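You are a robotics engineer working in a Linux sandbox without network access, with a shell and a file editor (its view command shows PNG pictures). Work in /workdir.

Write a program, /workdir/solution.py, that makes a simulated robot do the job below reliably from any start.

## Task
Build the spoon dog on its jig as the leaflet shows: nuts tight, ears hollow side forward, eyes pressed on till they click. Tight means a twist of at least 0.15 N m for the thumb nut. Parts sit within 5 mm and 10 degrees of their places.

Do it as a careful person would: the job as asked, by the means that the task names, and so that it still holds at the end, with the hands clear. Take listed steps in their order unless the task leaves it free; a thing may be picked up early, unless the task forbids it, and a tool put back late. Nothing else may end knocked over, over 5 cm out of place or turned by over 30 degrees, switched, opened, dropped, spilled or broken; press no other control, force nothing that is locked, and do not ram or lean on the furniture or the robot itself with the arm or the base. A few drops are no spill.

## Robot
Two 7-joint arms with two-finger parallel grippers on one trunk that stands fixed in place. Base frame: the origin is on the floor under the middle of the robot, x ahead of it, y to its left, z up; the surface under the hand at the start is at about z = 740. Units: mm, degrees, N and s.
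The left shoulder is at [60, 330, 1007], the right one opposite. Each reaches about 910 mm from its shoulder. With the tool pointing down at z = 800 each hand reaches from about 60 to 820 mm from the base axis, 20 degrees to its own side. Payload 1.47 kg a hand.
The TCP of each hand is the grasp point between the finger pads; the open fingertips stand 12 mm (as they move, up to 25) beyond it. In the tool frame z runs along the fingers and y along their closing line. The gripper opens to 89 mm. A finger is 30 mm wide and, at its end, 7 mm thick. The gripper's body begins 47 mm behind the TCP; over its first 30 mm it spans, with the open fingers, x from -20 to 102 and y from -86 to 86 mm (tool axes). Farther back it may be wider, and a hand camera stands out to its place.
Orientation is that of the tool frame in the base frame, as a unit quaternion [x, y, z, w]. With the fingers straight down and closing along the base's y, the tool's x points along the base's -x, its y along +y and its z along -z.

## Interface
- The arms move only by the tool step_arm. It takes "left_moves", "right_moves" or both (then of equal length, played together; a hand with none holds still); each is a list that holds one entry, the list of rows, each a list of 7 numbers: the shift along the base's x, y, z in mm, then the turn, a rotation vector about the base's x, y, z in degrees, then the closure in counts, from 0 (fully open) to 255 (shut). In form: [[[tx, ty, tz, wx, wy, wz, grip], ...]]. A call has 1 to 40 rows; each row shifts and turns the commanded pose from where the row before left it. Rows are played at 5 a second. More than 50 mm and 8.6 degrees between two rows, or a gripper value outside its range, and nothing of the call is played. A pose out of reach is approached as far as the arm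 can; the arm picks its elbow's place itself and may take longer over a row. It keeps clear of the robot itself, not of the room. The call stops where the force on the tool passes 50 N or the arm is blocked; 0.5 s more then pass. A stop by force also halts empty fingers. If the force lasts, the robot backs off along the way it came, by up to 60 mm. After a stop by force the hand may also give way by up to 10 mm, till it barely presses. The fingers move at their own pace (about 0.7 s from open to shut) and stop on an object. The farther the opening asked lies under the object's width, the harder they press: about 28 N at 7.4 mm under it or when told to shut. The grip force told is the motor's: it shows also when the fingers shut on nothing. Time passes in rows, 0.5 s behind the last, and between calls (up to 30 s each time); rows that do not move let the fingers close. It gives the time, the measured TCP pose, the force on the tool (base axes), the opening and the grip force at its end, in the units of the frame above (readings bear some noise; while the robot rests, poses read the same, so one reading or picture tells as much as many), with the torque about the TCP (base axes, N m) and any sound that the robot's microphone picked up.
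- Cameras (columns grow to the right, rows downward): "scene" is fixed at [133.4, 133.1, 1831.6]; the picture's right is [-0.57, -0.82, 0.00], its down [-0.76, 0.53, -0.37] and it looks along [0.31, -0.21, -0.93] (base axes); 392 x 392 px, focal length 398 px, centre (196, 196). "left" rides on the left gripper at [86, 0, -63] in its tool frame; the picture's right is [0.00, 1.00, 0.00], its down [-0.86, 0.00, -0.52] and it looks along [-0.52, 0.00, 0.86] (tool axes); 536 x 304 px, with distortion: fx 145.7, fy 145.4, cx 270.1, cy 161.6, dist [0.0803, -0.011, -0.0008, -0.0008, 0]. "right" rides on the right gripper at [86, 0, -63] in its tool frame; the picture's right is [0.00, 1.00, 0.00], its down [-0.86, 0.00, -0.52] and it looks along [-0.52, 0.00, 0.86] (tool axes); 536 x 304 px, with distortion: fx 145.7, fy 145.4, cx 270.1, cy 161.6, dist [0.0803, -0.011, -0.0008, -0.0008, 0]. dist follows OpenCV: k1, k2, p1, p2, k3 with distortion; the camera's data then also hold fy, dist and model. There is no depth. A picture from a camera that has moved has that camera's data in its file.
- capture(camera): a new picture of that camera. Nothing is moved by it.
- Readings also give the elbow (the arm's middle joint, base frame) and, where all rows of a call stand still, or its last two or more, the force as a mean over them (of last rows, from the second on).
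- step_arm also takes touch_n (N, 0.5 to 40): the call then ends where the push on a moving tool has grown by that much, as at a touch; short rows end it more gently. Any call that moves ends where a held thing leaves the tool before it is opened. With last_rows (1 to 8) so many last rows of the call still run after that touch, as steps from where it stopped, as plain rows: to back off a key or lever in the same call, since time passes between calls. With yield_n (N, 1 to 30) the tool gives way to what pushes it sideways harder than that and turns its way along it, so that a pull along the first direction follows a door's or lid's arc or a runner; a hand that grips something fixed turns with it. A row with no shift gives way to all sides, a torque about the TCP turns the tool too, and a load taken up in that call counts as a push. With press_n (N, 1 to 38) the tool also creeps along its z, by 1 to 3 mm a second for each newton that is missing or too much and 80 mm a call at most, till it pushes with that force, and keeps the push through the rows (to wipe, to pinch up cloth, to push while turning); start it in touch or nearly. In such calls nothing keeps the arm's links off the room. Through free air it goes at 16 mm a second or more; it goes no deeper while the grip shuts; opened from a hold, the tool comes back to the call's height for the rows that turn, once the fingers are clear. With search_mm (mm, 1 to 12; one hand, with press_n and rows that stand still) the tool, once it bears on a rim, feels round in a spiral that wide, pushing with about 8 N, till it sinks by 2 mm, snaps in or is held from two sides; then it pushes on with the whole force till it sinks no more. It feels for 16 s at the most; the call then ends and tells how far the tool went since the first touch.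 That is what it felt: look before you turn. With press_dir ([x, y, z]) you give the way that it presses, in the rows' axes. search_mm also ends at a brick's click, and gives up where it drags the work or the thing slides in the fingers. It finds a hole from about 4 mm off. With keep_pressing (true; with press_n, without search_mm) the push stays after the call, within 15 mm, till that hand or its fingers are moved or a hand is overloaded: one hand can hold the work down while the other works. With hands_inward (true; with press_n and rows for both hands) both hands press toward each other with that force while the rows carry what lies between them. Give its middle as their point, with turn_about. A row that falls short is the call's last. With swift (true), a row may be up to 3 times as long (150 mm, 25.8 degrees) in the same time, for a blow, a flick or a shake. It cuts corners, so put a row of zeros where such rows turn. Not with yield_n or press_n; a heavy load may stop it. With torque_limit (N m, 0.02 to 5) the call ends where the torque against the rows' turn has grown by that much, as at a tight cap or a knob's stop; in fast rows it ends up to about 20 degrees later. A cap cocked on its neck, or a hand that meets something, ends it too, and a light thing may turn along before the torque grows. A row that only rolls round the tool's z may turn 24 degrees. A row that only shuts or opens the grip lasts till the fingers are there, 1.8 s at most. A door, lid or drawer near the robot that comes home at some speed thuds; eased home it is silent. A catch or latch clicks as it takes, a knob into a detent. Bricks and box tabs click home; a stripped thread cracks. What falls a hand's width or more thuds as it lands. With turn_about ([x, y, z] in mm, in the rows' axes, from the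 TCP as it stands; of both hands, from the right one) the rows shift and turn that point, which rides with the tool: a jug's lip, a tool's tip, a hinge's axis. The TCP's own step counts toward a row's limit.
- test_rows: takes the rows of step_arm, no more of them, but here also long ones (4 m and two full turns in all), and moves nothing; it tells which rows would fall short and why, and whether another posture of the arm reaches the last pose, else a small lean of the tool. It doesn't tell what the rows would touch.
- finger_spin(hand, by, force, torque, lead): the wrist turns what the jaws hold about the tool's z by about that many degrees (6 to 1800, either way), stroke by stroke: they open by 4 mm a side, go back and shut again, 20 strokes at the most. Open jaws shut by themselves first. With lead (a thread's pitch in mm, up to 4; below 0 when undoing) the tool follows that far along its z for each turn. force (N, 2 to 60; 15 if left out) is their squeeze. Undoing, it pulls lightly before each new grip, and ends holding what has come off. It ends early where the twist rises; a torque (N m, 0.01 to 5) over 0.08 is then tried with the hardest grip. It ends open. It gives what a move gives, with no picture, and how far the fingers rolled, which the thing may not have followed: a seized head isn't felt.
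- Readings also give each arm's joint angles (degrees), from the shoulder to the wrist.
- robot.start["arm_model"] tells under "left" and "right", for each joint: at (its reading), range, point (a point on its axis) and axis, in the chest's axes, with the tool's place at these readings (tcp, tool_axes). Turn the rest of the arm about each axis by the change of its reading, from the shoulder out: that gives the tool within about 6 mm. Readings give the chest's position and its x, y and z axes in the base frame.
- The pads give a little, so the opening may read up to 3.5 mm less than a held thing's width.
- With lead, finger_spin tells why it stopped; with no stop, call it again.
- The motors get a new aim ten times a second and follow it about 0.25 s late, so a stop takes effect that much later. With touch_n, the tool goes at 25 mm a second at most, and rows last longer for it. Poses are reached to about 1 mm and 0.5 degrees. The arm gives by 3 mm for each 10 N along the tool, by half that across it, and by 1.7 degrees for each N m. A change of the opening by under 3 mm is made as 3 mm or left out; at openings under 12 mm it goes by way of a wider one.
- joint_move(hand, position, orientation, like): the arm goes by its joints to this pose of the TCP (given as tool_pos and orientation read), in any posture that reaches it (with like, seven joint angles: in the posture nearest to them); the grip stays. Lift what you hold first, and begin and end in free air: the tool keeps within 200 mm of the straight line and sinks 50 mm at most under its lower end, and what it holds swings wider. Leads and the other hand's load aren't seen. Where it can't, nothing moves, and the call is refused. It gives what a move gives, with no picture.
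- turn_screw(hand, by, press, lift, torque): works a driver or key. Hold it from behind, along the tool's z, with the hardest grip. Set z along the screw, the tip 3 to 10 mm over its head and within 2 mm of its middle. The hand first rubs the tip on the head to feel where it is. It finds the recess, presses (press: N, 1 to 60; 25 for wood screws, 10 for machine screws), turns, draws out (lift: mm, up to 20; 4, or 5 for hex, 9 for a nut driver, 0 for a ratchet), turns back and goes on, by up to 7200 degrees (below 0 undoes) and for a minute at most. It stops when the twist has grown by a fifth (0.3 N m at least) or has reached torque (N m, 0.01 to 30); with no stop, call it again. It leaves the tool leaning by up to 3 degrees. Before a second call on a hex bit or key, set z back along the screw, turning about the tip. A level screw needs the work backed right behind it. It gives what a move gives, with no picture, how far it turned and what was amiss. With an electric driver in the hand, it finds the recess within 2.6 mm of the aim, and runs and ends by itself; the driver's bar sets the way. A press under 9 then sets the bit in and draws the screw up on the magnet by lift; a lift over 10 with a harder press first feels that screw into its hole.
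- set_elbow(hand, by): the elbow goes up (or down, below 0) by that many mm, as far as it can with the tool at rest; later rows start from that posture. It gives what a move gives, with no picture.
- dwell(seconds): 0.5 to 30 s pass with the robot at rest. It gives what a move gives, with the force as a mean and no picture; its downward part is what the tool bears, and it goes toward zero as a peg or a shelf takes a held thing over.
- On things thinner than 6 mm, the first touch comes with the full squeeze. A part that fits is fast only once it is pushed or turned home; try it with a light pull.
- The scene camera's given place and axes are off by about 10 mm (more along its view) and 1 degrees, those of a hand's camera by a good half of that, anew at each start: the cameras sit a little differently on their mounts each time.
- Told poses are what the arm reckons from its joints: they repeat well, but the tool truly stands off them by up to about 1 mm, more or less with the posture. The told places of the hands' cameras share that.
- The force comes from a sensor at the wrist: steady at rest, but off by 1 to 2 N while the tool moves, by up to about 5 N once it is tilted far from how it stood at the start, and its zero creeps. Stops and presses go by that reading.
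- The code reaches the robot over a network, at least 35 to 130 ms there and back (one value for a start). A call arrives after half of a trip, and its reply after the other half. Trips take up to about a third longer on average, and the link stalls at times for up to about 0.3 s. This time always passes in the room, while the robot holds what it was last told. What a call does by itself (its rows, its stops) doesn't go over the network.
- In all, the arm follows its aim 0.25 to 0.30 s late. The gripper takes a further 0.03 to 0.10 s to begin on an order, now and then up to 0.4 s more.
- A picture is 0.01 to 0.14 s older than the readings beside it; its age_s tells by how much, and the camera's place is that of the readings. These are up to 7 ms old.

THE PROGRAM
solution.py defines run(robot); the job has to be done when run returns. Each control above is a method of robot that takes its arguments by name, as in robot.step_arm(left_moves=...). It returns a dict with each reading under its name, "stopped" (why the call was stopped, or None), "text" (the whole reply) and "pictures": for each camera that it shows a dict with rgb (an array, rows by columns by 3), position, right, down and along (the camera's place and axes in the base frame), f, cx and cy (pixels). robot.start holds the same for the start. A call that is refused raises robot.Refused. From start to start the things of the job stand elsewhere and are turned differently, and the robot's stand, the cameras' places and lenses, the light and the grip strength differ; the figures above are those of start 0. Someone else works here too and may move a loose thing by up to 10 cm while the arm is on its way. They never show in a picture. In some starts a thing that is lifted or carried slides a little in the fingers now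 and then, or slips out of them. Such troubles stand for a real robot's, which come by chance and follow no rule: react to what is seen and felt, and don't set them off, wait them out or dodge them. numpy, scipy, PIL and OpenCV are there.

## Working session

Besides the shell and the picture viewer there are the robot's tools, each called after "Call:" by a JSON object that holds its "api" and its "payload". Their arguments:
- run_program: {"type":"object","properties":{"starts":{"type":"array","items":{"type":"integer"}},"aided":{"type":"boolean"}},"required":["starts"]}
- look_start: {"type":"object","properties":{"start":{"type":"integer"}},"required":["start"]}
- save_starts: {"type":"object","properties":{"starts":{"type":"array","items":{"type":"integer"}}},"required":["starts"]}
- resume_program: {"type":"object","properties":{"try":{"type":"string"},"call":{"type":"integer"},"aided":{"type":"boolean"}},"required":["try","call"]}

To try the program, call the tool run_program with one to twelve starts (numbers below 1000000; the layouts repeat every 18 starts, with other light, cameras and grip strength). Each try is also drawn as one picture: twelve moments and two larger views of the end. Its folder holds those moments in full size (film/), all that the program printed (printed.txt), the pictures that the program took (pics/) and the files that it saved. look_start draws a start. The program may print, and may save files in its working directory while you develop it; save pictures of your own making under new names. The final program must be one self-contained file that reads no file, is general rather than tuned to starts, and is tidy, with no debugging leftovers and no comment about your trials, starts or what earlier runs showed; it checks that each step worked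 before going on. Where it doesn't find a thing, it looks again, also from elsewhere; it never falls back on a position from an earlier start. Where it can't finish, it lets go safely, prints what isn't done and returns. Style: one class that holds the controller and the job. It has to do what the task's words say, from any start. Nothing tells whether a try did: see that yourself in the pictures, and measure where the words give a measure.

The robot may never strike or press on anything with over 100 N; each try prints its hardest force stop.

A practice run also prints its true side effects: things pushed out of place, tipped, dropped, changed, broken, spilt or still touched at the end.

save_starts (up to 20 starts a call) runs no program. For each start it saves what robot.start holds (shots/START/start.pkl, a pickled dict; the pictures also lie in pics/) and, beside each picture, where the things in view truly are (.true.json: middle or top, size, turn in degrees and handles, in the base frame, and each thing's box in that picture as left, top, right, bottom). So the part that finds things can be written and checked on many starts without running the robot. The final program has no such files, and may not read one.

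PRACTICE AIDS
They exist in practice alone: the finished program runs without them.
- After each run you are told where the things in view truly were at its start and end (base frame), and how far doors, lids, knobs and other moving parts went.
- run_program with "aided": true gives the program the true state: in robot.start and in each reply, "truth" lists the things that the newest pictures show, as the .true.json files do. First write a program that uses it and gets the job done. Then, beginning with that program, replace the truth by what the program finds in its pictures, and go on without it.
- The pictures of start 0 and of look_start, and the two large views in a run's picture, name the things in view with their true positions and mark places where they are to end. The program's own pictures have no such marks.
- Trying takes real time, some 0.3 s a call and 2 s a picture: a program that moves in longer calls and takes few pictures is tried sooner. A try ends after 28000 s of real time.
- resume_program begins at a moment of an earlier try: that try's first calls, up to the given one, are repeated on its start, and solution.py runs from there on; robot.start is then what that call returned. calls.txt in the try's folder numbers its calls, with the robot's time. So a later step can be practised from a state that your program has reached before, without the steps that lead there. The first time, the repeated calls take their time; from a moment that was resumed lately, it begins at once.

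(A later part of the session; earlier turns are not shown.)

```bash
cd /workdir && cat src/f_find.py
```

```text
# ---------------------------------------------------------------- finding things

CELL = 2.5
GROUND = np.stack(np.meshgrid(np.arange(130, 1080, CELL), np.arange(-580, 800, CELL), indexing="ij"), -1)


def ground_at(height):
    return np.dstack([GROUND, np.full(GROUND.shape[:2], height)])


def ground_cells(points):
    """The rows and columns of the ground's cells under points."""
    cells = np.int32((points[..., :2] - GROUND[0, 0]) / CELL + 0.5).clip(0, np.array(GROUND.shape[:2]) - 1)
    return cells[..., 0], cells[..., 1]


def in_sight(picture):
    """The pixels that show the room and not the camera's own hand."""
    mask = np.ones(picture.rgb.shape[:2], np.uint8)
    corners = pixels(picture, apply(inv(picture.mounts[picture.hand]), finger_screen(picture.gap)))
    for triangle in corners[(corners > -999).all((1, 2))]:
        cv2.fillConvexPoly(mask, np.int32(triangle), 0)
    mask[:3] = 0
    mask[int(pixels(picture, apply(inv(picture.mounts[picture.hand]), np.array([[35.0, 0, -44]])))[0, 1]):] = 0
    return cv2.erode(mask, np.ones((7, 7), np.uint8))


def blend(pictures, maps, points):
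    """The mean of the pictures' maps at points in the room, the nearer cameras counting more."""
    total, weight = 0.0, 0.0
    for picture, image in zip(pictures, maps):
        spots = project(picture, points)
        seen = in_frame(picture, spots) * sample(in_sight(picture), spots, cv2.INTER_NEAREST)
        seen = seen * (300 / norm(points - camera(picture)[:3, 3])) ** 2
        total, weight = total + seen * sample(image, spots), weight + seen
    return (total / (weight + 0.05)).astype(np.float32)


def colours(picture):
    """Each pixel's blue against its red, its green against both, and its brightness, as logarithms."""
    red, green, blue = np.log(cv2.GaussianBlur(picture.rgb.astype(np.float32), (0, 0), 0.6) + 6).transpose(2, 0, 1)
    return np.dstack([blue - red, green - (red + blue) / 2, (red + green + blue) / 3])


def best_slab(image, extent, headings, border=15.0):
    """Where, and how well, a rectangle covers the high parts of a map of the ground and little else."""
    (x0, x1), (y0, y1) = extent
    half = int((np.abs(extent).max() * 1.45 + border) / CELL)
    around = np.dstack([*np.mgrid[-half:half + 1, -half:half + 1] * CELL, np.zeros((2 * half + 1,) * 2)])
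    best = (-np.inf, None)
    for degrees in headings:
        x, y, _ = apply(turn(Z, -degrees), around).transpose(2, 0, 1)
        out = np.max([x0 - x, x - x1, y0 - y, y - y1], 0)
        inner, outer = out < 0, (out >= 0) & (out < border)
        match = cv2.filter2D(image, -1, np.float32(inner / inner.sum() - 0.5 * outer / outer.sum()),
                             borderType=cv2.BORDER_CONSTANT)
        at = np.unravel_index(match.argmax(), match.shape)
        if match[at] > best[0]:
            best = (float(match[at]), shift(*GROUND[at], 0) @ turn(Z, degrees))
    return best


def table_colour(picture):
    """The usual colour of the blue table top in a picture."""
    colour = colours(picture)[::2, ::2].reshape(-1, 3)
    return np.median(colour[colour[:, 0] > 0.6 * np.percentile(colour[:, 0], 92)], 0)


def find_jig(pictures):
    """The pose of the dark plate on the blue table, or None."""
    maps = []
    for picture in pictures:
        colour, table = colours(picture), table_colour(picture)
        blue = (colour[..., 0] / table[0]).clip(0, 1)
        dark = (np.abs(colour[..., 0]) < 0.4 * table[0]) & (colour[..., 2] < table[2] + 0.15)
        maps.append(np.float32(dark - 2 * (blue > 0.6)))
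    match, T = best_slab(blend(pictures, maps, ground_at(TABLE + 12)), PLATE, range(-96, -83, 3))
    return shift(0, 0, TABLE + 12) @ T if match > 0.7 else None


def find_leaflet(pictures, jig):
    """The pose of the white sheet that leans behind the jig."""
    white = []
    for picture in pictures:
        colour, table = colours(picture), table_colour(picture)
        white.append(np.float32((np.abs(colour[..., 0]) < 0.4 * table[0]) & (colour[..., 2] > table[2] + 0.2)))
    start = shift(jig.pose[0, 3] + 120, jig.pose[1, 3] - 13, TABLE)
    across = np.linspace(-205, 205, 21)
    lean = turn(Y, 32)
    inner = apply(lean, np.array([[0, y, z] for y in across for z in (4, 10, 16, 40)]
                                 + [[0, y, z] for y in (-205, -200, 200, 205) for z in range(20, 160, 14)]))
    outer = np.array([[x, y, 0] for y in across for x in (-5, -12)])
    outer = np.vstack([outer, apply(lean, np.array([[0, y, z] for y in (-216, 216) for z in range(20, 160, 10)]))])

    def poses(guesses):
        return np.array([start @ shift(x, y, 0) @ turn(Z, degrees) for x, y, degrees in guesses])

    def merit(guesses):
        T = poses(guesses)
        return blend(pictures, white, apply(T, inner)).mean(1) - blend(pictures, white, apply(T, outer)).mean(1)

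    return poses([climb(merit, np.array([30.0, 45.0, 5.0]), 500, 5)])[0]


def from_rim(points, jig):
    """How far points lie within the table's rim."""
    (x0, x1), (y0, y1) = TABLE_TOP
    x, y = points[..., 0] - jig.pose[0, 3], points[..., 1] - jig.pose[1, 3]
    return np.minimum(np.minimum(x - x0, x1 - x), np.minimum(y - y0, y1 - y))


def on_table(points, jig, margin=0.0):
    return from_rim(points, jig) > margin


def fall_risk(points, jig):
    """How ill it would be to drop a thing at these points: it falls harder from higher up, and may roll off."""
    height = np.maximum(points[..., 2] - TABLE, 0)
    return height / 100 + 25 * np.exp(-from_rim(points, jig).clip(0) / (25 + height / 4))


def on_slab(points, thing, margin=0.0):
    (x0, x1), (y0, y1) = thing.slab
    x, y, _ = np.moveaxis(apply(inv(thing.pose), points), -1, 0)
    return (x > x0 + margin) & (x < x1 - margin) & (y > y0 + margin) & (y < y1 - margin)


def nearest_pictures(pictures, body, count):
    """The pictures that show most of a body."""
    points = apply(body.pose, body.points[::len(body.points) // 30 + 1])
    worth = []
    for picture in pictures:
        spots = project(picture, points)
        seen = in_frame(picture, spots) * sample(in_sight(picture), spots[None], cv2.INTER_NEAREST)[0]
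        worth.append((seen / norm(points - camera(picture)[:3, 3])).mean())
    return [pictures[number] for number in np.argsort(worth)[::-1][:count] if worth[number] > 0]


def find_board(pictures, kind, jig, known):
    """The wooden board of that kind on the table, beside the known ones, or None."""
    maps = []
    for picture in pictures:
        colour = colours(picture)
        maps.append(np.float32(colour[..., 0] < -0.35) - (colour[..., 0] > 0.2))
    ground = ground_at(TABLE + 10)
    free = np.all([on_table(ground, jig, -30)] + [~on_slab(ground, board, -5) for board in known], 0)
    match, T = best_slab(np.where(free, blend(pictures, maps, ground), np.float32(-1)), kind.slab, range(-120, -59, 2))
    if match < 0.7:
        return None
    board = make_thing(kind, shift(0, 0, TABLE + 10) @ T)
    board.score = fit(nearest_pictures(pictures, board, 5), board, np.array([3, 3, 0.03, 0.01, 0.01, 1.5]))
    return board if board.score > 0.2 else None


def drawn(picture, shapes):
    """The pixels on and close to convex shapes that are given by their corners in the picture."""
    mask = np.zeros(picture.rgb.shape[:2], np.uint8)
    for corners in shapes:
        if corners.min() > -999:
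            cv2.fillConvexPoly(mask, np.int32(corners + 0.5), 1)
    return cv2.dilate(mask, cv2.getStructuringElement(cv2.MORPH_ELLIPSE, (5, 5)))


def covered(picture, things):
    """The pixels that these things take up, all but the level tops of slabs."""
    shapes = []
    for thing in things:
        faces = apply(thing.pose, thing.mesh.faces)
        if thing.slab:
            faces = faces[(thing.mesh.faces[..., 2].max(1) > 1) | ~on_slab(faces, thing, -1).all(1)]
        if thing.kind is not LEAFLET:
            shapes += list(project(picture, faces))
        elif ((spots := project(picture, apply(thing.pose, thing.points))) > -999).any():
            shapes.append(cv2.convexHull(np.float32(spots[spots[:, 0] > -999])))
    return drawn(picture, shapes)


def surfaces(picture, jig, things):
    """For each pixel, 1 where the bare table should show, 2 and more for the slabs' tops, else 0."""
    height, width = picture.rgb.shape[:2]
    ways = rays(picture, np.mgrid[:width, :height].T).reshape(height, width, 3)
    eye = camera(picture)[:3, 3]
    ways = ways / np.maximum(-ways[..., 2:], 0.02)
    on_ground = eye + ways * (eye[2] - TABLE)
    label = on_table(on_ground, jig, 3).astype(np.uint8)
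    for number, slab in enumerate(thing for thing in things if thing.slab):
        on_top = eye + ways * (eye[2] - slab.pose[2, 3])
        label[on_slab(on_ground, slab, -1) | on_slab(on_top, slab, -1)] = 0
        label[on_slab(on_top, slab, 1)] = 2 + number
    patch = np.ones((3, 3), np.uint8)
    inner = cv2.dilate(label, patch) == cv2.erode(label, patch)
    return label * inner * in_sight(picture) * (1 - covered(picture, things))


def clues(picture, jig, things):
    """For each pixel, how much it looks like steel, brass or black that the known things don't account for,
    and whether that can be told at all."""
    label, colour = surfaces(picture, jig, things), colours(picture)
    usual = colour.copy()
    for number in np.unique(label[label > 0]):
        part = label == number
        plain = np.float32(part & (norm((colour - np.median(colour[part], 0)) * [1, 2, 0.4]) < 0.2))
        sums = cv2.blur(np.dstack([colour * plain[..., None], plain]), (31, 31))[part]
        usual[part] = (sums[:, :3] + 0.02 * np.median(colour[part], 0)) / (sums[:, 3:] + 0.02)
    blue, green, light = np.moveaxis(colour - usual, -1, 0)
    brass = np.minimum(-colour[..., 0] - 0.55, -blue - 0.12) / 0.25
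    steel = (np.maximum(np.hypot(blue, 1.5 * green), 0.9 * light) - 0.12) / 0.25
    steel[drawn(picture, project(picture, apply(jig.pose, jig.mesh.edges[jig.mesh.painted]))) > 0] = 0.3
    black = np.minimum((-light - 0.15) / 0.35, (colour[..., 0] + 0.6) / 0.25)
    copper = np.minimum(-0.2 * colour[..., 0] - colour[..., 1] - 0.07, -0.2 * blue - green - 0.04) / 0.08
    maps = np.dstack([steel.clip(0, 1) * (1 - 0.7 * brass.clip(0, 1)), np.maximum(brass, copper), black, label])
    return (maps.clip(0, 1) * (label > 0)[..., None]).astype(np.float32)


def occupancy(pictures, jig, things, low, high):
    """For each cell of a box in the room, how much the pictures agree that a new thing of each colour is there."""
    axes = [np.arange(a, b, CELL, dtype=np.float32) for a, b in zip(low, high)]
    cells = np.stack(np.meshgrid(*axes, indexing="ij"), -1)
    total = np.zeros((*cells.shape[:3], 4), np.float32)
    for picture in pictures:
        maps, view = clues(picture, jig, things), np.float32(inv(camera(picture)))
        near = np.nonzero(norm(cells[:, :, 0] - np.float32(camera(picture)[:3, 3])) < 420)
        for part in np.array_split(np.transpose(near), len(near[0]) // 8000 + 1) if len(near[0]) else ():
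            points = apply(view, cells[tuple(part.T)])
            spots = pixels(picture, points)
            weight = 250 ** 2 / np.maximum(np.einsum("ijk,ijk->ij", points, points), 150 ** 2)
            total[tuple(part.T)] += sample(maps, spots) * (in_frame(picture, spots) * weight)[..., None]
    return Record(low=np.array(low, float), share=np.moveaxis(total[..., :3] / (total[..., 3:] + 0.35), -1, 0).copy())


def filled(volume, colour, points):
    """The share of agreeing pictures at points in the room."""
    cells = np.moveaxis((points - volume.low) / CELL, -1, 0)
    return map_coordinates(volume.share[colour], cells, order=1)


def apart(kind, first, second):
    """How far a shape's points lie from where they are in another pose, likes taken as the same."""
    points = kind.points[::len(kind.points) // 40 + 1]
    return norm(apply(first @ kind.likes, points) - apply(second, points)).mean(1).min()


def distinct(kind, rated, count, least):
    """The best of rated poses that differ from each other."""
    chosen = []
    for value, T in sorted(rated, key=lambda guess: -guess[0])[:60 * count]:
        if len(chosen) < count and all(apart(kind, T, earlier) > least for _, earlier in chosen):
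            chosen.append((value, T))
    return chosen


def floor_under(points, things, margin=-3.0):
    """The height of the table, or of a slab on it, under points. Beyond the table's edge things may hang lower."""
    height = np.full(points.shape[:-1], TABLE)
    for thing in sorted(things, key=lambda thing: thing.kind is not JIG):
        if thing.kind is JIG:
            height[~on_table(points, thing, -6.0)] -= 50
        if thing.slab:
            height[on_slab(points, thing, margin)] = thing.pose[2, 3]
    return height


def rough_poses(kind, volume, things, count, swing):
    """The poses in which a shape, lying on the floor, fills most of what the pictures agree on. With `swing`,
    also the best of them turned about its foot, which may be all that showed against the table."""
    share = volume.share[kind.colour]
    spread = kind.points[np.unique(np.round(kind.points / (0.06 * kind.radius + 2)), axis=0, return_index=True)[1]]
    spread = np.random.default_rng(0).permutation(spread)[:150]
    anchor = spread[norm(spread[:, None] - spread).clip(0, 12).sum(1).argmin()]
    padded, rated = np.pad(share, 1), []
    for rest in kind.rests:
        rise = TABLE + apply(rest, anchor)[2] - volume.low[2]
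        layers = slice(int(max(0, rise - 3) / CELL), int((rise + 17) / CELL) + 1)
        cells = np.argwhere(share[:, :, layers] > 0.35) + [0, 0, layers.start]
        cells = np.int32(cells[np.argsort(-share[tuple(cells.T)])[:8000:1 + len(cells) // 3000]])
        for yaw in range(0, 360, int(np.clip(250 / kind.radius, 4, 30))) if len(cells) else ():
            T = pose((turn(Z, yaw) @ rest)[:3, :3])
            steps, kept = np.int32(np.round(apply(T, spread - anchor) / CELL)) + 1, cells
            for used, keep in ((14, 120), (len(steps), 3)):
                at = (kept[:, None] + steps[:used]).clip(0, np.int32(padded.shape) - 1)
                merit = padded[at[..., 0], at[..., 1], at[..., 2]].mean(1)
                best = np.argsort(-merit)[:keep]
                kept = kept[best]
            rated += [(value, shift(volume.low + cell * CELL) @ T @ shift(-anchor))
                      for value, cell in zip(merit[best], kept)]
    rated = distinct(kind, rated, 3 * count, 0.25 * kind.radius + 4)
    rated = [closer_pose(kind, volume, things, T, spread) for _, T in rated]
    poses = [T for share, T in distinct(kind, rated, count, 0.1 * kind.radius + 3) if share > 0.33]
    if swing and poses:
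        points = apply(poses[0], kind.points)
        foot = shift(points[points[:, 2] < points[:, 2].min() + 12].mean(0))
        poses += [closer_pose(kind, volume, things, foot @ spin @ inv(foot) @ poses[0], spread)[1] for spin in SPINS]
    return poses


def closer_pose(kind, volume, things, T, spread):
    """How well a shape fills the volume in the best pose near that one, and that pose."""
    middle = apply(T, kind.middle)

    def poses(guesses):
        result = np.tile(np.eye(4), (len(guesses), 1, 1))
        result[:, :3, :3] = Rotation.from_rotvec(guesses[:, 3:], degrees=True).as_matrix()
        result[:, :3, 3] = middle + guesses[:, :3]
        return result @ shift(-middle) @ T

    def merit(guesses):
        points = apply(poses(guesses), spread)
        height = (points[..., 2] - floor_under(points, things)).min(1)
        return filled(volume, kind.colour, points).mean(1) - 0.02 * np.maximum(np.abs(height - 0.5) - 2, 0)

    best = climb(merit, np.array([3, 3, 4, 5, 5, 5]), 120, 5)[None]
    return merit(best)[0], poses(best)[0]


def set_down(thing, things):
    """Raises or lowers a thing onto the floor."""
    points = apply(thing.pose, thing.points)
    under = points[norm((points - points.mean(0))[:, :2]) < 30]
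    lowest = points[points[:, 2] < points[:, 2].min() + 1]
    thing.pose[2, 3] += np.median(floor_under(lowest if len(lowest) > 8 else under, things)) - points[:, 2].min()


def stands(thing):
    """Whether a thing is upright or upside down on a broad base, and so level."""
    return abs(thing.pose[2, 2]) > 0.99 and thing.kind in STEADY


def levelled(T, point):
    """A nearly upright or upside-down pose, made exactly so about one of its points."""
    up, middle = T[:3, 2] * np.sign(T[2, 2]), apply(T, point)
    return shift(middle) @ turn(np.cross(up, Z), angle(up, Z)) @ shift(-middle) @ T


def afloat(thing, things):
    """How far a thing would have to sink before it rests on something, or reaches into the floor."""
    points = apply(thing.pose, thing.points)
    others = np.concatenate([apply(each.pose, each.points) for each in things if each is not thing])
    slopes = np.array(list(itertools.product((-0.16, -0.08, 0, 0.08, 0.16), repeat=2)))
    heights = points[:, 2] - floor_under(points, things) + slopes @ (points - points.mean(0))[:, :2].T
    above = min(heights.min(1).max(), 3 * cKDTree(others).query(points, distance_upper_bound=12)[0].min() - 2)
    return max(above, (floor_under(points, things, 2.0) - points[:, 2]).max())


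def tried(pictures, kind, T, things):
    """A thing fitted from a rough pose, with the score of that fit."""
    thing = make_thing(kind, T)
    doubt = np.array([2, 2, 2, 4, 4, 3])
    if stands(thing):
        thing.pose = levelled(T, kind.middle)
        set_down(thing, things)
        doubt = np.array([2.5, 2.5, 0.7, 0.3, 0.3, 3])
    elif len(kind.likes) > 1:
        doubt = np.array([2, 2, 1, 6, 6, 10])
    thing.score = fit(nearest_pictures(pictures, thing, 5), thing, doubt, things)
    thing.score -= 0.04 * np.clip(afloat(thing, things) - 2, 0, 6)
    points = apply(thing.pose, thing.points)
    height = (points[:, 2] - floor_under(points, things, 2.0)).min()
    thing.pose[2, 3] -= height * (height < 2)
    return thing


def small_things(pictures, kind, volume, things, count, sure):
    """For each spot of a small round kind's colour, the thing of that kind that fits there best. It is taken
    to be upright where that gives a score above `sure`."""
    size = kind.radius / CELL
    places = volume.low + CELL * np.moveaxis(np.indices((*volume.share.shape[1:3], 1))[..., 0], 0, -1)
    places[..., 2] = floor_under(places, things) + 1.3 * kind.middle[2]
    share = filled(volume, kind.colour, places)
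    spots = gaussian_filter(share, 0.4 * size) - gaussian_filter(share, 1.5 * size)
    peaks = (spots == maximum_filter(spots, int(3 * size))) & (spots > 0.08)
    places = places[peaks][np.argsort(-spots[peaks])[:count + 6]]

    def best_at(place, rests):
        fitted = []
        for rest in rests:
            for yaw in range(0, 360, 360 if abs(rest[2, 2]) > 0.99 else 30):
                thing = make_thing(kind, turn(Z, yaw) @ rest)
                thing.pose[:3, 3] += place - middle_of(thing)
                set_down(thing, things)
                fitted.append(tried(pictures, kind, thing.pose, things))
        return max(fitted, key=lambda thing: thing.score)

    result = [best_at(place, kind.rests[:1]) for place in places]
    if sum(thing.score > sure for thing in result) < count and len(kind.rests) > 1:
        for place, upright in list(zip(places, result))[:count + 1]:
            if upright.score <= sure:
                result.append(best_at(place, kind.rests[1:4]))
                result[-1].score -= 0.03
    return result


def overlaps(thing, others):
    """Whether much of a thing lies where others do."""
    taken = cKDTree(np.concatenate([apply(each.pose, each.points) for each in others]))
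    return (taken.query(apply(thing.pose, thing.points), distance_upper_bound=3)[0] < 3).mean() > 0.25


def find_parts(pictures, jig, things, kinds, low, high, lowest_score, sure=0.58):
    """Things of these kinds (one for each time a kind is named) in a box of the room, as far as they are found,
    and the doubtful finds."""
    volume, found, wanted = occupancy(pictures, jig, things, low, high), [], list(kinds)
    for least in (0.48, lowest_score):
        rated, doubtful = [], []
        for kind in {kind.name: kind for kind in wanted}.values():
            if len(kind.likes) > 1:
                rated += small_things(pictures, kind, volume, things + found, wanted.count(kind), sure)
            else:
                guesses = rough_poses(kind, volume, things, 6, least == lowest_score)
                rated += [tried(pictures, kind, T, things + found) for T in guesses]
        for thing in sorted(rated, key=lambda thing: -thing.score):
            if thing.kind not in wanted or overlaps(thing, things + found):
                continue
            if thing.score < least:
                doubtful.append(thing)
            else:
                wanted.remove(thing.kind)
                found.append(thing)
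                near, points = np.zeros(volume.share.shape[1:], bool), apply(thing.pose, thing.points)
                near[tuple(np.int32((points - volume.low) / CELL + 0.5).clip(0, np.array(near.shape) - 1).T)] = True
                volume.share[:, maximum_filter(near, 7)] = 0
    return found, doubtful


def reconsidered(pictures, jig, thing, others):
    """A thing in the pose, of all that it may have about its place, that the pictures bear out best."""
    reach = 25 + 1.7 * thing.radius
    low = np.append(middle_of(thing)[:2] - reach, TABLE - 2)
    high = np.append(middle_of(thing)[:2] + reach, TABLE + TALLEST_PART + 16)
    found = find_parts(pictures, jig, others, [thing.kind], low, high, 0.27, 1.0)[0]
    best = max([tried(pictures, thing.kind, thing.pose, others)] + found, key=lambda thing: thing.score)
    long = np.linalg.eigh(np.cov(thing.points.T))[1][:, 2]
    way, guesses = best.pose[:3, :3] @ long, []
    for rest, flip in itertools.product(thing.rests, (0, 180)):
        lies = rest[:3, :3] @ long
        yaw = np.degrees(np.arctan2(way[1], way[0]) - np.arctan2(lies[1], lies[0]))
        guess = make_thing(thing.kind, turn(Z, flip + yaw) @ rest)
        guess.pose[:3, 3] += middle_of(best) - middle_of(guess)
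        set_down(guess, others)
        guesses.append(tried(pictures, thing.kind, tried(pictures, thing.kind, guess.pose, others).pose, others))
    return max([best] + guesses, key=lambda thing: thing.score)


def perched_nut(pictures, place, things):
    """A nut that lies on other things about a place, where the pictures agree on brass that isn't known, or None."""
    cells = place + CELL * np.mgrid[-20:21, -20:21, -20:13].T
    maps = [np.float32((-colours(picture)[..., 0] - 0.6) / 0.6).clip(0, 1)
            * (1 - covered(picture, [thing for thing in things if thing.kind is NUT])) for picture in pictures]
    share = gaussian_filter(blend(pictures, maps, cells.reshape(len(cells), -1, 3)).reshape(cells.shape[:3]), 2.5)
    if share.max() < 0.42:
        return None
    middle, fits = cells[np.unravel_index(share.argmax(), share.shape)], []
    for lean, spin in itertools.product((20, 55, 90, 125, 160), SPINS[::2]):
        fits.append(make_thing(NUT, shift(middle) @ spin @ turn(Y, lean) @ shift(-NUT.middle)))
        for doubt in ((3, 3, 3, 12, 12, 12), (1.5, 1.5, 1.5, 5, 5, 5)):
            fits[-1].score = fit(pictures, fits[-1], np.array(doubt), things)
    return max(fits, key=lambda thing: thing.score)
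```

```bash
cd /workdir && cat src/h_robot.py
```

```text
# ---------------------------------------------------------------- the controller and the job

class Trouble(Exception):
    """A step didn't go as planned."""


class Blocked(Trouble):
    """A hand can't get where it is to go."""


class Lost(Trouble):
    """A thing isn't where it was thought to be."""

    def __init__(self, thing, message):
        super().__init__(message)
        self.thing = thing


def facing(place, yaw=0.0, lean=0.0):
    """A tool pose with the fingers down, leaning that far away from the camera's side."""
    return shift(place) @ turn(Z, yaw) @ turn(Y, 180 - lean)


SLANTS = ((-0.7, 0.5, 1), (-0.2, -0.8, 1), (0.3, 0.3, 1))  # three sides from which to look at a thing


def other(hand):
    return HANDS[hand == "left"]


def viewpoints(target, distance):
    """Tool poses whose cameras show a point from about that far, and how far each view is from the ideal."""
    attitudes = [(lean, 0) for lean in (0, -20, 20, -40, 40, -60, -80)] + list(itertools.product((25, 60), (90, -90)))
    tools = np.array([facing(target, yaw, lean) @ turn(Z, roll)
                      for yaw in range(0, 360, 20) for lean, roll in attitudes])
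    tilts, farther = np.array(list(itertools.product((0, 14, 28), (1.0, 1.25, 1.6, 2.2)))).T
    backs = np.array([shift(-apply(MOUNT, turn(X, tilt)[:3, 2] * length))
                      for tilt, length in zip(tilts, distance * farther)])
    return (tools[:, None] @ backs).reshape(-1, 4, 4), np.tile((tilts / 30) ** 2 + 4 * (farther - 1), len(tools))


def from_side(wish, yaw=None):
    """A rating of views by how nearly they are from the wished direction, with the tool turned to that yaw."""
    def dislike(tools, sides):
        askew = 0 if yaw is None else angle(tools[:, :3, 0] * [1, 1, 0], facing((0, 0, 0), yaw)[:3, 0])
        return (angle(sides, wish) / 15) ** 2 + (askew / 40) ** 2
    return dislike


class SpoonDog:
    def __init__(self, robot):
        self.robot = robot
        self.readings = dict(robot.start)
        self.arms = {hand: make_arm(robot.start["arm_model"][hand], robot.start["chest position"]) for hand in HANDS}
        self.mounts = {hand: MOUNT.copy() for hand in HANDS}
        self.grip = {hand: 0.0 for hand in HANDS}
        self.held = {hand: None for hand in HANDS}
        self.trail = {hand: [] for hand in HANDS}
        self.hampered = {hand: False for hand in HANDS}
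        self.things = []
        self.steps = leaflet_steps()
        self.jig = None
        self.sounds = []
        self.doubted = []
        self.shunned = []
        self.searches = 0
        self.unexplored = TALLEST_PART

    # ------------------------------------------------------------ readings and single calls

    def tool(self, hand):
        rotation = Rotation.from_quat(self.readings[hand + "_orientation"]).as_matrix()
        return pose(rotation, self.readings[hand + "_tool_pos"])

    def joints(self, hand):
        """The arm's posture. Of the two sets of shoulder angles that give it, the one with less twist."""
        joints = np.array(self.readings[hand + "_joint angles"], float)
        if abs(joints[0]) + abs(joints[2]) > 180:
            joints[:3] = joints[0] % 360 - 180, -joints[1], joints[2] % 360 - 180
        return joints

    def gap(self, hand):
        return float(self.readings[hand + "_finger_gap"])

    def force(self, hand):
        """The force on the tool, as a mean where the last call ended at rest."""
        return np.array(self.readings.get(hand + "_mean force", self.readings[hand + "_ft_force"]), float)

    def call(self, control, **arguments):
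        try:
            reply = getattr(self.robot, control)(**arguments)
        except self.robot.Refused as refusal:
            raise Trouble(f"{control} was refused: {refusal}") from refusal
        if "left_tool_pos" in reply or "right_tool_pos" in reply:
            self.readings = {**{key: value for key, value in self.readings.items() if "mean" not in key}, **reply}
            for hand, thing in self.held.items():
                if thing:
                    thing.pose = self.tool(hand) @ thing.in_hand
        if reply.get("heard"):
            self.sounds.append(str(reply["heard"]))
            self.note("heard", reply["heard"])
        return reply

    def play(self, hand, rows, **options):
        """Plays rows with one hand and tells why they were stopped, if they were."""
        for first in range(0, len(rows), 40):
            stopped = self.call("step_arm", **{hand + "_moves": [rows[first:first + 40]]}, **options)["stopped"]
            dropped = "left the tool" in (stopped or "")
            for holder, thing in self.held.items():
                if thing and (dropped or self.gap(holder) < thing.gap - max(0.8, 0.3 * thing.gap)):
                    self.check_hold(holder)
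            if stopped:
                return stopped
        return None

    def check_hold(self, hand):
        """Tells, once the fingers have come to rest, what has become of a thing that has moved between them."""
        thing = self.held[hand]
        self.call("step_arm", **{hand + "_moves": [self.still(hand, 2)]})
        thing.gap = self.gap(hand)
        if thing.gap < 0.8:
            self.held[hand] = None
            raise Lost(thing, f"the {thing.name} slipped out of the fingers")
        thing.misses += MOST_MISSES
        raise Trouble(f"the {thing.name} has slid in the fingers")

    def still(self, hand, count=1):
        return [[0.0] * 6 + [self.grip[hand]]] * count

    def line(self, hand, *tools, stride=25.0, rest=1, **options):
        """Moves the tool straight through the poses."""
        for way in (tools, tools[-1:]):
            rows = rows_along([self.tool(hand), *way], self.grip[hand], stride)
            stopped = self.play(hand, rows + self.still(hand, rest), **options)
            miss = inv(tools[-1]) @ self.tool(hand)
            if stopped or norm(miss[:3, 3]) > 25 or turned(miss) > 8:
                break
            if norm(miss[:3, 3]) < 2 + stride / 6 and turned(miss) < 3:
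                return
        self.hampered[hand] = True
        raise Blocked(f"the {hand} hand didn't get where it was sent: {stopped or 'it fell short'}")

    def set_gap(self, hand, gap):
        if self.grip[hand] != counts(gap):
            self.grip[hand] = counts(gap)
            self.play(hand, self.still(hand))

    def picture(self, hand):
        """A picture from a hand's camera, of as many shots as its grain calls for."""
        shots = [self.call("capture", camera=hand)["pictures"][hand]]
        while len(shots) < min(4, (grain_of(shots[0]["rgb"]) / shots[0]["rgb"].mean() / 0.0165) ** 2):
            shots.append(self.call("capture", camera=hand)["pictures"][hand])
        picture = make_picture(shots, hand, round(self.gap(hand), 1), self.mounts)
        if self.held[hand]:
            picture.load = apply(self.held[hand].in_hand, self.held[hand].mesh.faces)
        return picture

    def feel(self, hand, target, force, stride=2.0, **options):
        """Moves the tool slowly to a pose and tells whether it met something on the way."""
        rows = rows_along([self.tool(hand), target], self.grip[hand], stride) + self.still(hand)
        return bool(self.play(hand, rows, touch_n=force, **options))

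    # ------------------------------------------------------------ keeping clear

    def above_floor(self, tools, points):
        """For each tool pose, how far points that ride with the tool stay from the floor and the wall."""
        heights = tools[:, 2, :3] @ points.T + tools[:, 2, 3:]
        least = heights.min(1) - TABLE - self.unexplored
        if self.jig:
            wall = self.jig.pose[0, 3] + TABLE_TOP[0][1]
            least = np.minimum(least, wall - (tools[:, 0, :3] @ points.T + tools[:, 0, 3:]).max(1))
        rows, columns = np.nonzero((heights < TABLE + 40) & (least > 0)[:, None])
        low = (tools[rows, :3, :3] @ points[columns, :, None])[..., 0] + tools[rows, :3, 3]
        np.minimum.at(least, rows, low[:, 2] - floor_under(low, self.things))
        return least

    def obstacles(self, hand, skip=None, with_other=True):
        """Points on all that a hand has to keep clear of."""
        points = [apply(thing.pose, thing.points) for thing in self.things + self.doubted
                  if thing not in (skip, self.held[hand])]
        if with_other:
            points.append(apply(self.tool(other(hand)), hand_points(round(self.gap(other(hand))))))
        return np.concatenate(points + [TRUNK])

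    def room(self, tools, gap, points):
        """For each tool pose, how far the hand stays from the floor, which it may graze, and from the points."""
        clear = self.above_floor(tools, hand_points(round(gap))) + 1.0
        free = clear > 0
        clear[free] = np.minimum(clear[free], hand_clearance(tools[free], gap, points))
        return clear

    def load_room(self, hand, tools, points):
        """For each tool pose, how far what the hand holds stays from the floor and from the points."""
        if not self.held[hand]:
            return np.full(len(tools), np.inf)
        load = apply(self.held[hand].in_hand, thinned(self.held[hand].points, 4.0))
        nearest = cKDTree(points).query(apply(tools, load), distance_upper_bound=30)[0].min(1)
        return np.minimum(nearest, self.above_floor(tools, load))

    def tool_room(self, hand, tools):
        """For each tool pose, how far the hand as it is, and what it holds, stay from all else."""
        points = self.obstacles(hand)
        near = cKDTree(tools[:, :3, 3]).query(points, distance_upper_bound=300)[0]
        points = np.concatenate([points[near < 60], thinned(points[(near >= 60) & (near < 300)], 6.0), TRUNK[:1]])
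        return np.minimum(self.room(tools, self.gap(hand), points), self.load_room(hand, tools, points))

    def arm_room(self, hand, joints, points):
        """For each posture, how far the arm's links stay from the table and the points."""
        middles, radii = link_balls(self.arms[hand], joints)
        distance = np.minimum(cKDTree(points).query(middles, distance_upper_bound=130)[0], middles[..., 2] - TABLE)
        return (distance - radii).min(1)

    def between_arms(self, hand, joints, their_joints):
        """For postures of both arms, how far the links of one stay from the links of the other."""
        middles, radii = link_balls(self.arms[hand], joints)
        theirs = link_balls(self.arms[other(hand)], their_joints)[0]
        return (norm(middles[:, :, None] - theirs[:, None]) - radii - radii[:, None]).min((1, 2))

    def link_room(self, hand, joints):
        """For each posture, how far the arm's links stay from all else, and its hand from the other arm's links."""
        tools, theirs = forward(self.arms[hand], joints)[0], self.joints(other(hand))[None]
        middles, radii = link_balls(self.arms[other(hand)], theirs)
        to_hand = hand_distance(apply(inv(tools), middles[0]).reshape(-1, 3), self.gap(hand)).reshape(len(tools), -1)
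        return np.min([self.arm_room(hand, joints, thinned(self.obstacles(hand)[:-len(TRUNK)], 10.0)),
                       self.between_arms(hand, joints, theirs), (to_hand - radii).min(1)], 0)

    def posture_cost(self, hand, tools, points):
        """How awkward each tool pose is for the arm; infinite out of reach or with a link at the points."""
        if not len(tools):
            return np.zeros(0), np.zeros((0, 7))
        joints, awkward = inverse(self.arms[hand], tools)
        return np.where(self.arm_room(hand, joints, points) > 0, awkward, np.inf), joints

    # ------------------------------------------------------------ longer moves

    def lifted(self, hand, joints, height):
        """A posture with the tool about that much higher, drawn in toward the shoulder."""
        if not height:
            return joints
        arm = self.arms[hand]
        tool = forward(arm, joints[None])[0]
        inward = (arm.point[0] - tool[0, :3, 3]) * [1, 1, 0]
        tool[0, :3, 3] += height * (Z + unit(inward) * np.clip((norm(inward) - 450) / 300, 0, 0.7))
        result = inverse(arm, tool, joints, 10)[0][0]
        result[6] = joints[6]
        return result

    def detours(self, hand, start, goal):
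        """Ways between two postures, each as the postures to pass: first straight or over the things, where an empty
        hand clears all that may stand on the table, then back the way it came, then round the things. A load may
        also keep low till it is near."""
        arm, chance = self.arms[hand], np.random.default_rng(len(self.shunned))
        ends = forward(arm, np.array([start, goal]))[0]
        span = (ends[1] - ends[0])[:3, 3] * [1, 1, 0]
        rises = [(0, 0), (0, 50), (50, 0), (50, 50), (50, 120), (120, 50), (120, 120), (200, 200), (280, 280)]
        if norm(span) > 130 and not self.held[hand]:
            lowest = [apply(T, hand_points(round(self.gap(hand))))[:, 2].min() for T in ends]
            rises.insert(0, np.maximum(0, TABLE + TALLEST_PART + 20 - np.array(lowest)))
        for back, (first, last) in itertools.product((0, 70), rises):
            out, before = inverse(arm, ends @ shift(0, 0, -back), np.array([start, goal]), 8)[0]
            yield [start, out, self.lifted(hand, out, first), self.lifted(hand, before, last), before, goal]
        for short, bearing, rise in itertools.product((100, 150, 200), (0, -35, 35, -70, 70), (8, 35)):
            if self.held[hand] and norm(span) > short + 20:
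                move = span - short * apply(turn(Z, bearing), unit(span)) + rise * Z
                moves = np.outer([0.25, 0.5, 0.75, 1, 1], move) + np.outer([0.6, 0.4, 0.2, 0, 0], rise * Z)
                moves[-1, 2] = max(rise, (ends[1] - ends[0])[2, 3])
                passed, awkward = inverse(arm, np.array([shift(move) for move in moves]) @ ends[0], start, 14)
                if np.isfinite(awkward).all() and np.abs(np.diff([start, *passed], axis=0)).max() < 60:
                    yield [start, *passed, goal]
        back = []
        for stops in self.trail[hand][::-1]:
            back += stops[::-1]
            for rise in (0, 150):
                yield [start, *back, self.lifted(hand, back[-1], rise), self.lifted(hand, goal, rise), goal]
        for _ in range(60):
            backs = np.array([shift(0, 0, -length) for length in chance.uniform(0, 90, 2)])
            steps = chance.normal((-40, 0.25 * arm.point[0, 1], 50), 80, (2, 3)) * chance.uniform(0.3, 1.3, (2, 1))
            near = inverse(arm, ends @ backs, np.array([start, goal]), 8)[0]
            far, awkward = inverse(arm, np.array([shift(step) for step in steps]) @ ends @ backs, near, 12)
            if np.isfinite(awkward).all() and np.abs(far - near).max() < 120:
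                yield [start, near[0], far[0], far[1], near[1], goal]

    def path_through(self, hand, stops):
        """The postures and tool poses on the way through some postures, and how far the tool has come at each."""
        steps = [int((np.abs(b - a) * [3, 3, 2, 2, 1.3, 1.3, 0.8]).max() / 3) + 1 for a, b in zip(stops, stops[1:])]
< truncated lines 288-367 >
...  if norm((stop - self.tool(hand))[:3, 3]) > 10:
                self.move_joints(hand, stop, self.readings[hand + "_joint angles"])

    def unwind(self, hand):
        """Brings a wound arm, high over the things, back into the posture that the plans give it."""
        arm = self.arms[hand]
        self.note("unwind", hand, self.tool(hand)[:3, 3], np.array(self.readings[hand + "_joint angles"]))
        for by_joints in (False, True, True):
            if self.tool(hand)[2, 3] < FREE_AIR:
                with contextlib.suppress(Trouble):
                    self.rise(hand, by_joints)
                self.note("  raised", by_joints, self.tool(hand)[:3, 3], np.array(self.readings[hand + "_joint angles"]))
        here, awkward = inverse(arm, self.tool(hand)[None])
        for joints in [here[0]] * int(awkward[0] < 3 and self.link_room(hand, here)[0] > 20) + [REST_POSTURE]:
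            if self.tool(hand)[2, 3] >= FREE_AIR and self.wound(hand):
                with contextlib.suppress(Trouble):
                    self.move_joints(hand, forward(arm, joints[None])[0][0], joints)
                self.note("  unwound", self.tool(hand)[:3, 3], np.array(self.readings[hand + "_joint angles"]))
        self.trail[hand] = []

    def travel(self, hand, target, rest=1, slack=np.inf):
        """Takes the tool to a pose, and the elbow up to where it was planned. An arm with a load is unwound only
        once it has been hampered."""
        goal, awkward = inverse(self.arms[hand], target[None])
        if not np.isfinite(awkward[0]):
            raise Blocked(f"out of the {hand} hand's reach")
        if self.wound(hand) and (self.hampered[hand] or not self.held[hand]):
            self.unwind(hand)
        self.hampered[hand] = False
        try:
            self.follow(hand, goal[0], target, rest, slack)
        except Blocked:
            if not self.wound(hand):
                raise
            self.unwind(hand)
            self.follow(hand, goal[0], target, rest, slack)
        planned, elbow = forward(self.arms[hand], np.array([goal[0], self.joints(hand)]))[1][:, 3]
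        if norm(planned - elbow) > 60 and planned[2] - elbow[2] > 10:
            self.call("set_elbow", hand=hand, by=planned[2] - elbow[2])
            self.note("elbow", hand, planned - elbow, planned - forward(self.arms[hand], self.joints(hand)[None])[1][0, 3], (inv(target) @ self.tool(hand))[:3, 3])
            self.line(hand, target, rest=rest)

    def rest_pose(self, hand):
        joints = np.append(REST_POSTURE[:6], self.joints(hand)[6].clip(-120, 120))
        return forward(self.arms[hand], joints[None])[0][0]

    def parked(self, hand):
        off = inv(self.rest_pose(hand)) @ self.tool(hand)
        return norm(off[:3, 3]) < 80 and angle(off[:3, 2], Z) < 25

    def shape_hand(self, hand, gap):
        """Sets an empty hand's opening, after taking it away from anything that its fingers would meet."""
        tool = self.tool(hand)[None]
        points = around(self.obstacles(hand), tool[0, :3, 3])
        clear = [self.room(tool, each, points)[0] for each in np.linspace(self.gap(hand), gap, 8)]
        if min(clear) < min(5, clear[0] - 1):
            self.park(hand)
        self.set_gap(hand, gap)

    def park(self, hand):
        """Takes a hand out of the other's way."""
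        if not self.parked(hand):
            self.travel(hand, self.rest_pose(hand), 0)
        self.trail[hand] = []

    # ------------------------------------------------------------ looking about

    def look_at(self, hand, target, distance, dislike, margin=20.0):
        """A picture of a point from about that far. `dislike` rates tool poses and the sides from which they look."""
        tools, cost = viewpoints(target, distance)
        cost = cost + dislike(tools, unit((tools @ MOUNT)[:, :3, 3] - target))
        points, joints, tries = thinned(self.obstacles(hand, with_other=False), 8.0), np.zeros((len(tools), 7)), 0
        total = np.full(len(tools), np.inf)
        groups = np.array_split(np.argsort(cost), 24)
        for group, later in zip(groups, [cost[group[0]] for group in groups[1:]] + [np.inf]):
            group = group[self.tool_room(hand, tools[group]) >= margin]
            if len(group):
                awkward, joints[group] = self.posture_cost(hand, tools[group], points)
                way = (np.abs(joints[group] - self.joints(hand)) * [1, 1, 1, 1, 1, 1, 0.6]).max(1)
                tight = np.maximum(0, 45 - self.link_room(hand, joints[group]))
                total[group] = np.where(tight < 42, cost[group] + awkward + way / 60 + (tight / 20) ** 2, np.inf)
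            while total.min() < later + 2 and tries < 6:
                best, tries = total.argmin(), tries + 1
                try:
                    self.travel(hand, tools[best], 2, 8.0 if tries < 5 else np.inf)
                    return self.picture(hand)
                except Blocked:
                    total[np.abs(joints - joints[best]).max(1) < 30] = np.inf
        raise Blocked(f"the {hand} hand can't look at {np.round(target)}")

    def find_the_jig(self):
        """Finds the jig and the leaflet from high above, and the cameras' rough places on the hands."""
        pictures = []
        for spots in ([(370, 40, -10), (440, 170, 10), (380, 320, 35)], [(520, 150, 60), (300, 100, 0)]):
            for hand, side in zip(HANDS, (1, -1)):
                self.park(other(hand))
                for x, y, yaw in spots:
                    self.travel(hand, facing((x, side * y + 50, 1070), side * yaw))
                    pictures.append(self.picture(hand))
                self.mounts[hand] = mount_by_fingers([picture for picture in pictures if picture.hand == hand])
            found = find_jig(pictures)
            if found is not None:
                self.jig = make_thing(JIG, found)
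                self.things += [self.jig, make_thing(LEAFLET, find_leaflet(pictures, self.jig))]
                return pictures
        raise Trouble("the jig isn't to be seen")

    def calibrate_cameras(self, pictures):
        """Looks at the jig from several sides with each hand and fits the cameras' poses."""
        for hand, side in zip(HANDS[::-1], (-1, 1)):
            self.park(other(hand))
            for wish, yaw, gap in (((-0.5, 0.6, 1), 50, OPEN), ((-0.7, -0.5, 1), 110, 50), ((0.1, -0.1, 1), 190, 20),
                                   ((0, 0.5, 1), 270, OPEN)):
                self.shape_hand(hand, gap)
                dislike = from_side(np.multiply(wish, [1, side, 1]), side * yaw)
                pictures.append(self.look_at(hand, middle_of(self.jig) - 40 * Z, 235, dislike, 25.0))
        poses = []
        for hand in HANDS:
            own = [picture for picture in pictures if picture.hand == hand]
            jig = make_thing(JIG, self.jig.pose)
            fit(own[-4:], jig, np.array([6, 6, 4, 0.3, 0.3, 1.5]))
            score = calibrate(own, jig, np.array([4, 4, 1.5, 0.1, 0.1, 1]))
            self.note("calibration", hand, score, untwist(inv(MOUNT) @ self.mounts[hand]) * [1, 1, 1, 57.3, 57.3, 57.3], jig.pose[:3, 3], heading(jig.pose))
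            if score < 0.2:
                raise Trouble(f"the {hand} camera's pictures don't fit the jig")
            poses.append(jig.pose)
        self.jig.pose = poses[0] @ twist(untwist(inv(poses[0]) @ poses[1]) / 2)

    def survey(self, spots, distance, wish):
        """Pictures of the table from above each of the spots."""
        pictures = []
        for hand in sorted(HANDS, key=self.parked):
            shoulders = np.array([self.arms[each].point[0] for each in (hand, other(hand))])
            for spot in spots:
                if norm(shoulders - spot).argmin() == 0:
                    with contextlib.suppress(Blocked):
                        self.park(other(hand))
                        pictures.append(self.look_at(hand, spot, distance, from_side(wish)))
        return pictures

    def table_spots(self):
        offsets = [(-150, 380), (30, 380), (200, 360), (0, 190), (-160, 190), (-160, 0), (-160, -190), (0, -190),
                   (190, -270), (190, -400), (20, -380), (-150, -380)]
        return [self.jig.pose[:3, 3] + (x, y - 13, -12) for x, y in offsets]

    def find(self, kind):
        return next((thing for thing in self.things if thing.kind is kind), None)

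    def missing(self):
        """The kinds of the parts that the job needs and whose places aren't known."""
        kinds = [step.kind for step in self.steps]
        for thing in self.things:
            if thing.kind in kinds:
                kinds.remove(thing.kind)
        return kinds

    def only_small_missing(self):
        return all(kind in (NUT, EYE, SPACER) for kind in self.missing())

    def gone(self, pictures, thing):
        """Whether a loose thing is missing from pictures that should show it."""
        close = [picture for picture in nearest_pictures(pictures, thing, 4)
                 if norm(camera(picture)[:3, 3] - middle_of(thing)) < 400]
        seen, others = make_thing(thing.kind, thing.pose), [each for each in self.things if each is not thing]
        score = fit(close, seen, np.array([1.5, 1.5, 0.5, 0.2, 0.2, 1.0]), others)
        self.note("absent?", thing.name, score, thing.score, len(close), seen.marks)
        return len(close) > 1 and seen.marks > 12 and score < min(0.33, 0.55 * thing.score)

    def follow_board(self, pictures, kind):
        """Finds a board anew. If it has been moved, what lay on it is forgotten."""
        old = self.find(kind)
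        new = find_board(pictures, kind, self.jig, [thing for thing in self.things if thing.slab and thing is not old])
        if new and old:
            score = fit(nearest_pictures(pictures, old, 5), make_thing(kind, old.pose), np.full(6, 0.3), search=False)
            self.note("board", kind.name, apart(kind, old.pose, new.pose), new.score, score)
            if apart(kind, old.pose, new.pose) < 3 or new.score < 1.15 * score:
                return
            self.things = [thing for thing in self.things if self.holder(thing) or not on_slab(middle_of(thing), old)]
        self.things += filter(None, [new])

    def take_stock(self, pictures, least):
        """Finds in the pictures the boards and parts whose places aren't known. Returns the doubtful finds."""
        for kind in (SPOON_BOARD, FITTINGS_BOARD):
            self.follow_board(pictures, kind)
        self.things = [thing for thing in self.things
                       if not thing.grips or thing.placed or self.holder(thing) or not self.gone(pictures, thing)]
        for board, kind, place, leans in RACKS:
            if kind in self.missing() and self.find(board):
                fits = [make_thing(kind, self.find(board).pose @ place @ turn(Y, lean)) for lean in leans]
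                if all(norm(middle_of(fits[0]) - middle_of(each)) > 15 for each in self.things if each.kind is kind):
                    close, doubt = nearest_pictures(pictures, fits[0], 4), np.array([1.3, 1.3, 0.5, 1.5, 1.5, 1.5])
                    for thing in fits:
                        thing.score, thing.racked = fit(close, thing, doubt, self.things), True
                    self.things += [thing for thing in [max(fits, key=lambda thing: thing.score)] if thing.score > 0.33]
        corner, doubtful = self.jig.pose[:3, 3] * [1, 1, 0] + TABLE * Z, []
        table = corner[:2] + np.transpose(TABLE_TOP) + [(-8, -8), (0, 8)]
        plate = np.sort(apply(self.jig.pose, np.column_stack([*PLATE, (0, 0)]))[:, :2], axis=0)
        for black, (low, high), height in ((False, table, TALLEST_PART + 4), (True, table, 35), (True, plate, 35)):
            kinds = [kind for kind in self.missing() if (kind.colour == BLACK) == black]
            if kinds:
                found, others = find_parts(pictures, self.jig, self.things, kinds, np.append(low, TABLE - 2),
                                           np.append(high, TABLE + height), least)
                self.things += found
                doubtful += others
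                self.note("found", [(thing.name, round(thing.score, 2), middle_of(thing).round()) for thing in found])
        return [thing for thing in doubtful if thing.kind in self.missing()]

    def views_of(self, thing, distance=130):
        return [picture for wish in SLANTS for picture in self.survey([middle_of(thing)], distance, wish)]

    def look_closely(self, thing):
        """Takes a thing's pose anew from close by, whichever way up it lies, and forgets it if it isn't there."""
        pictures, thing.examined = self.views_of(thing), True
        if pictures:
            seen = reconsidered(pictures, self.jig, thing, [each for each in self.things if each is not thing])
            self.note("closely", thing.name, thing.score, seen.score, middle_of(seen), "up", seen.pose[2, :3], "moved", apart(thing.kind, thing.pose, seen.pose))
            thing.pose, thing.score = seen.pose, seen.score
            self.things = [each for each in self.things if each is thing or each.placed or not each.grips
                           or each.score > 1.5 * thing.score or not overlaps(each, [thing])]
            if thing.score < 0.25 and thing in self.things:
                self.things.remove(thing)

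    def search(self, kinds, pictures=(), near=None):
        """Looks for what is missing till these kinds are found: near a place if one is given, then all over the
        table, then closer."""
        pictures, doubtful = list(pictures), []
        above = Z + 0.3 * (self.searches > 0) * turn(Z, 110 * self.searches)[:3, 0] - 0.15 * X
        self.searches += 1
        for stage in range(near is None, 4):
            if stage == 0:
                corners = ((-70, -70), (60, -60), (60, 60), (-70, 70))
                pictures += self.survey([near * [1, 1, 0] + (x, y, TABLE) for x, y in corners], 230, above)
            elif stage == 1:
                self.unexplored = 0.0
                for hand in HANDS:
                    if self.gap(hand) < 1 and self.only_small_missing() and not any(self.held.values()):
                        self.shake_out(hand)
                self.unexplored = TALLEST_PART
                pictures += self.survey(self.table_spots(), 260, above)
            else:
                spots = [middle_of(thing) for thing in doubtful[:3]]
                if stage == 2 and EYE in kinds and EYE in self.missing():
                    spots += [apply(self.jig.pose, x * X) for x in (-70, 25, 115)]
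                for wish in SLANTS:
                    pictures += self.survey(spots, 130, wish)
            doubtful = self.take_stock(pictures, 0.4 if stage < 3 else 0.27)
            if not any(kind in self.missing() for kind in kinds):
                break
            self.unexplored = 45.0 if self.only_small_missing() else TALLEST_PART
        self.unexplored = 0.0

    def note(self, *words):
        pass
```

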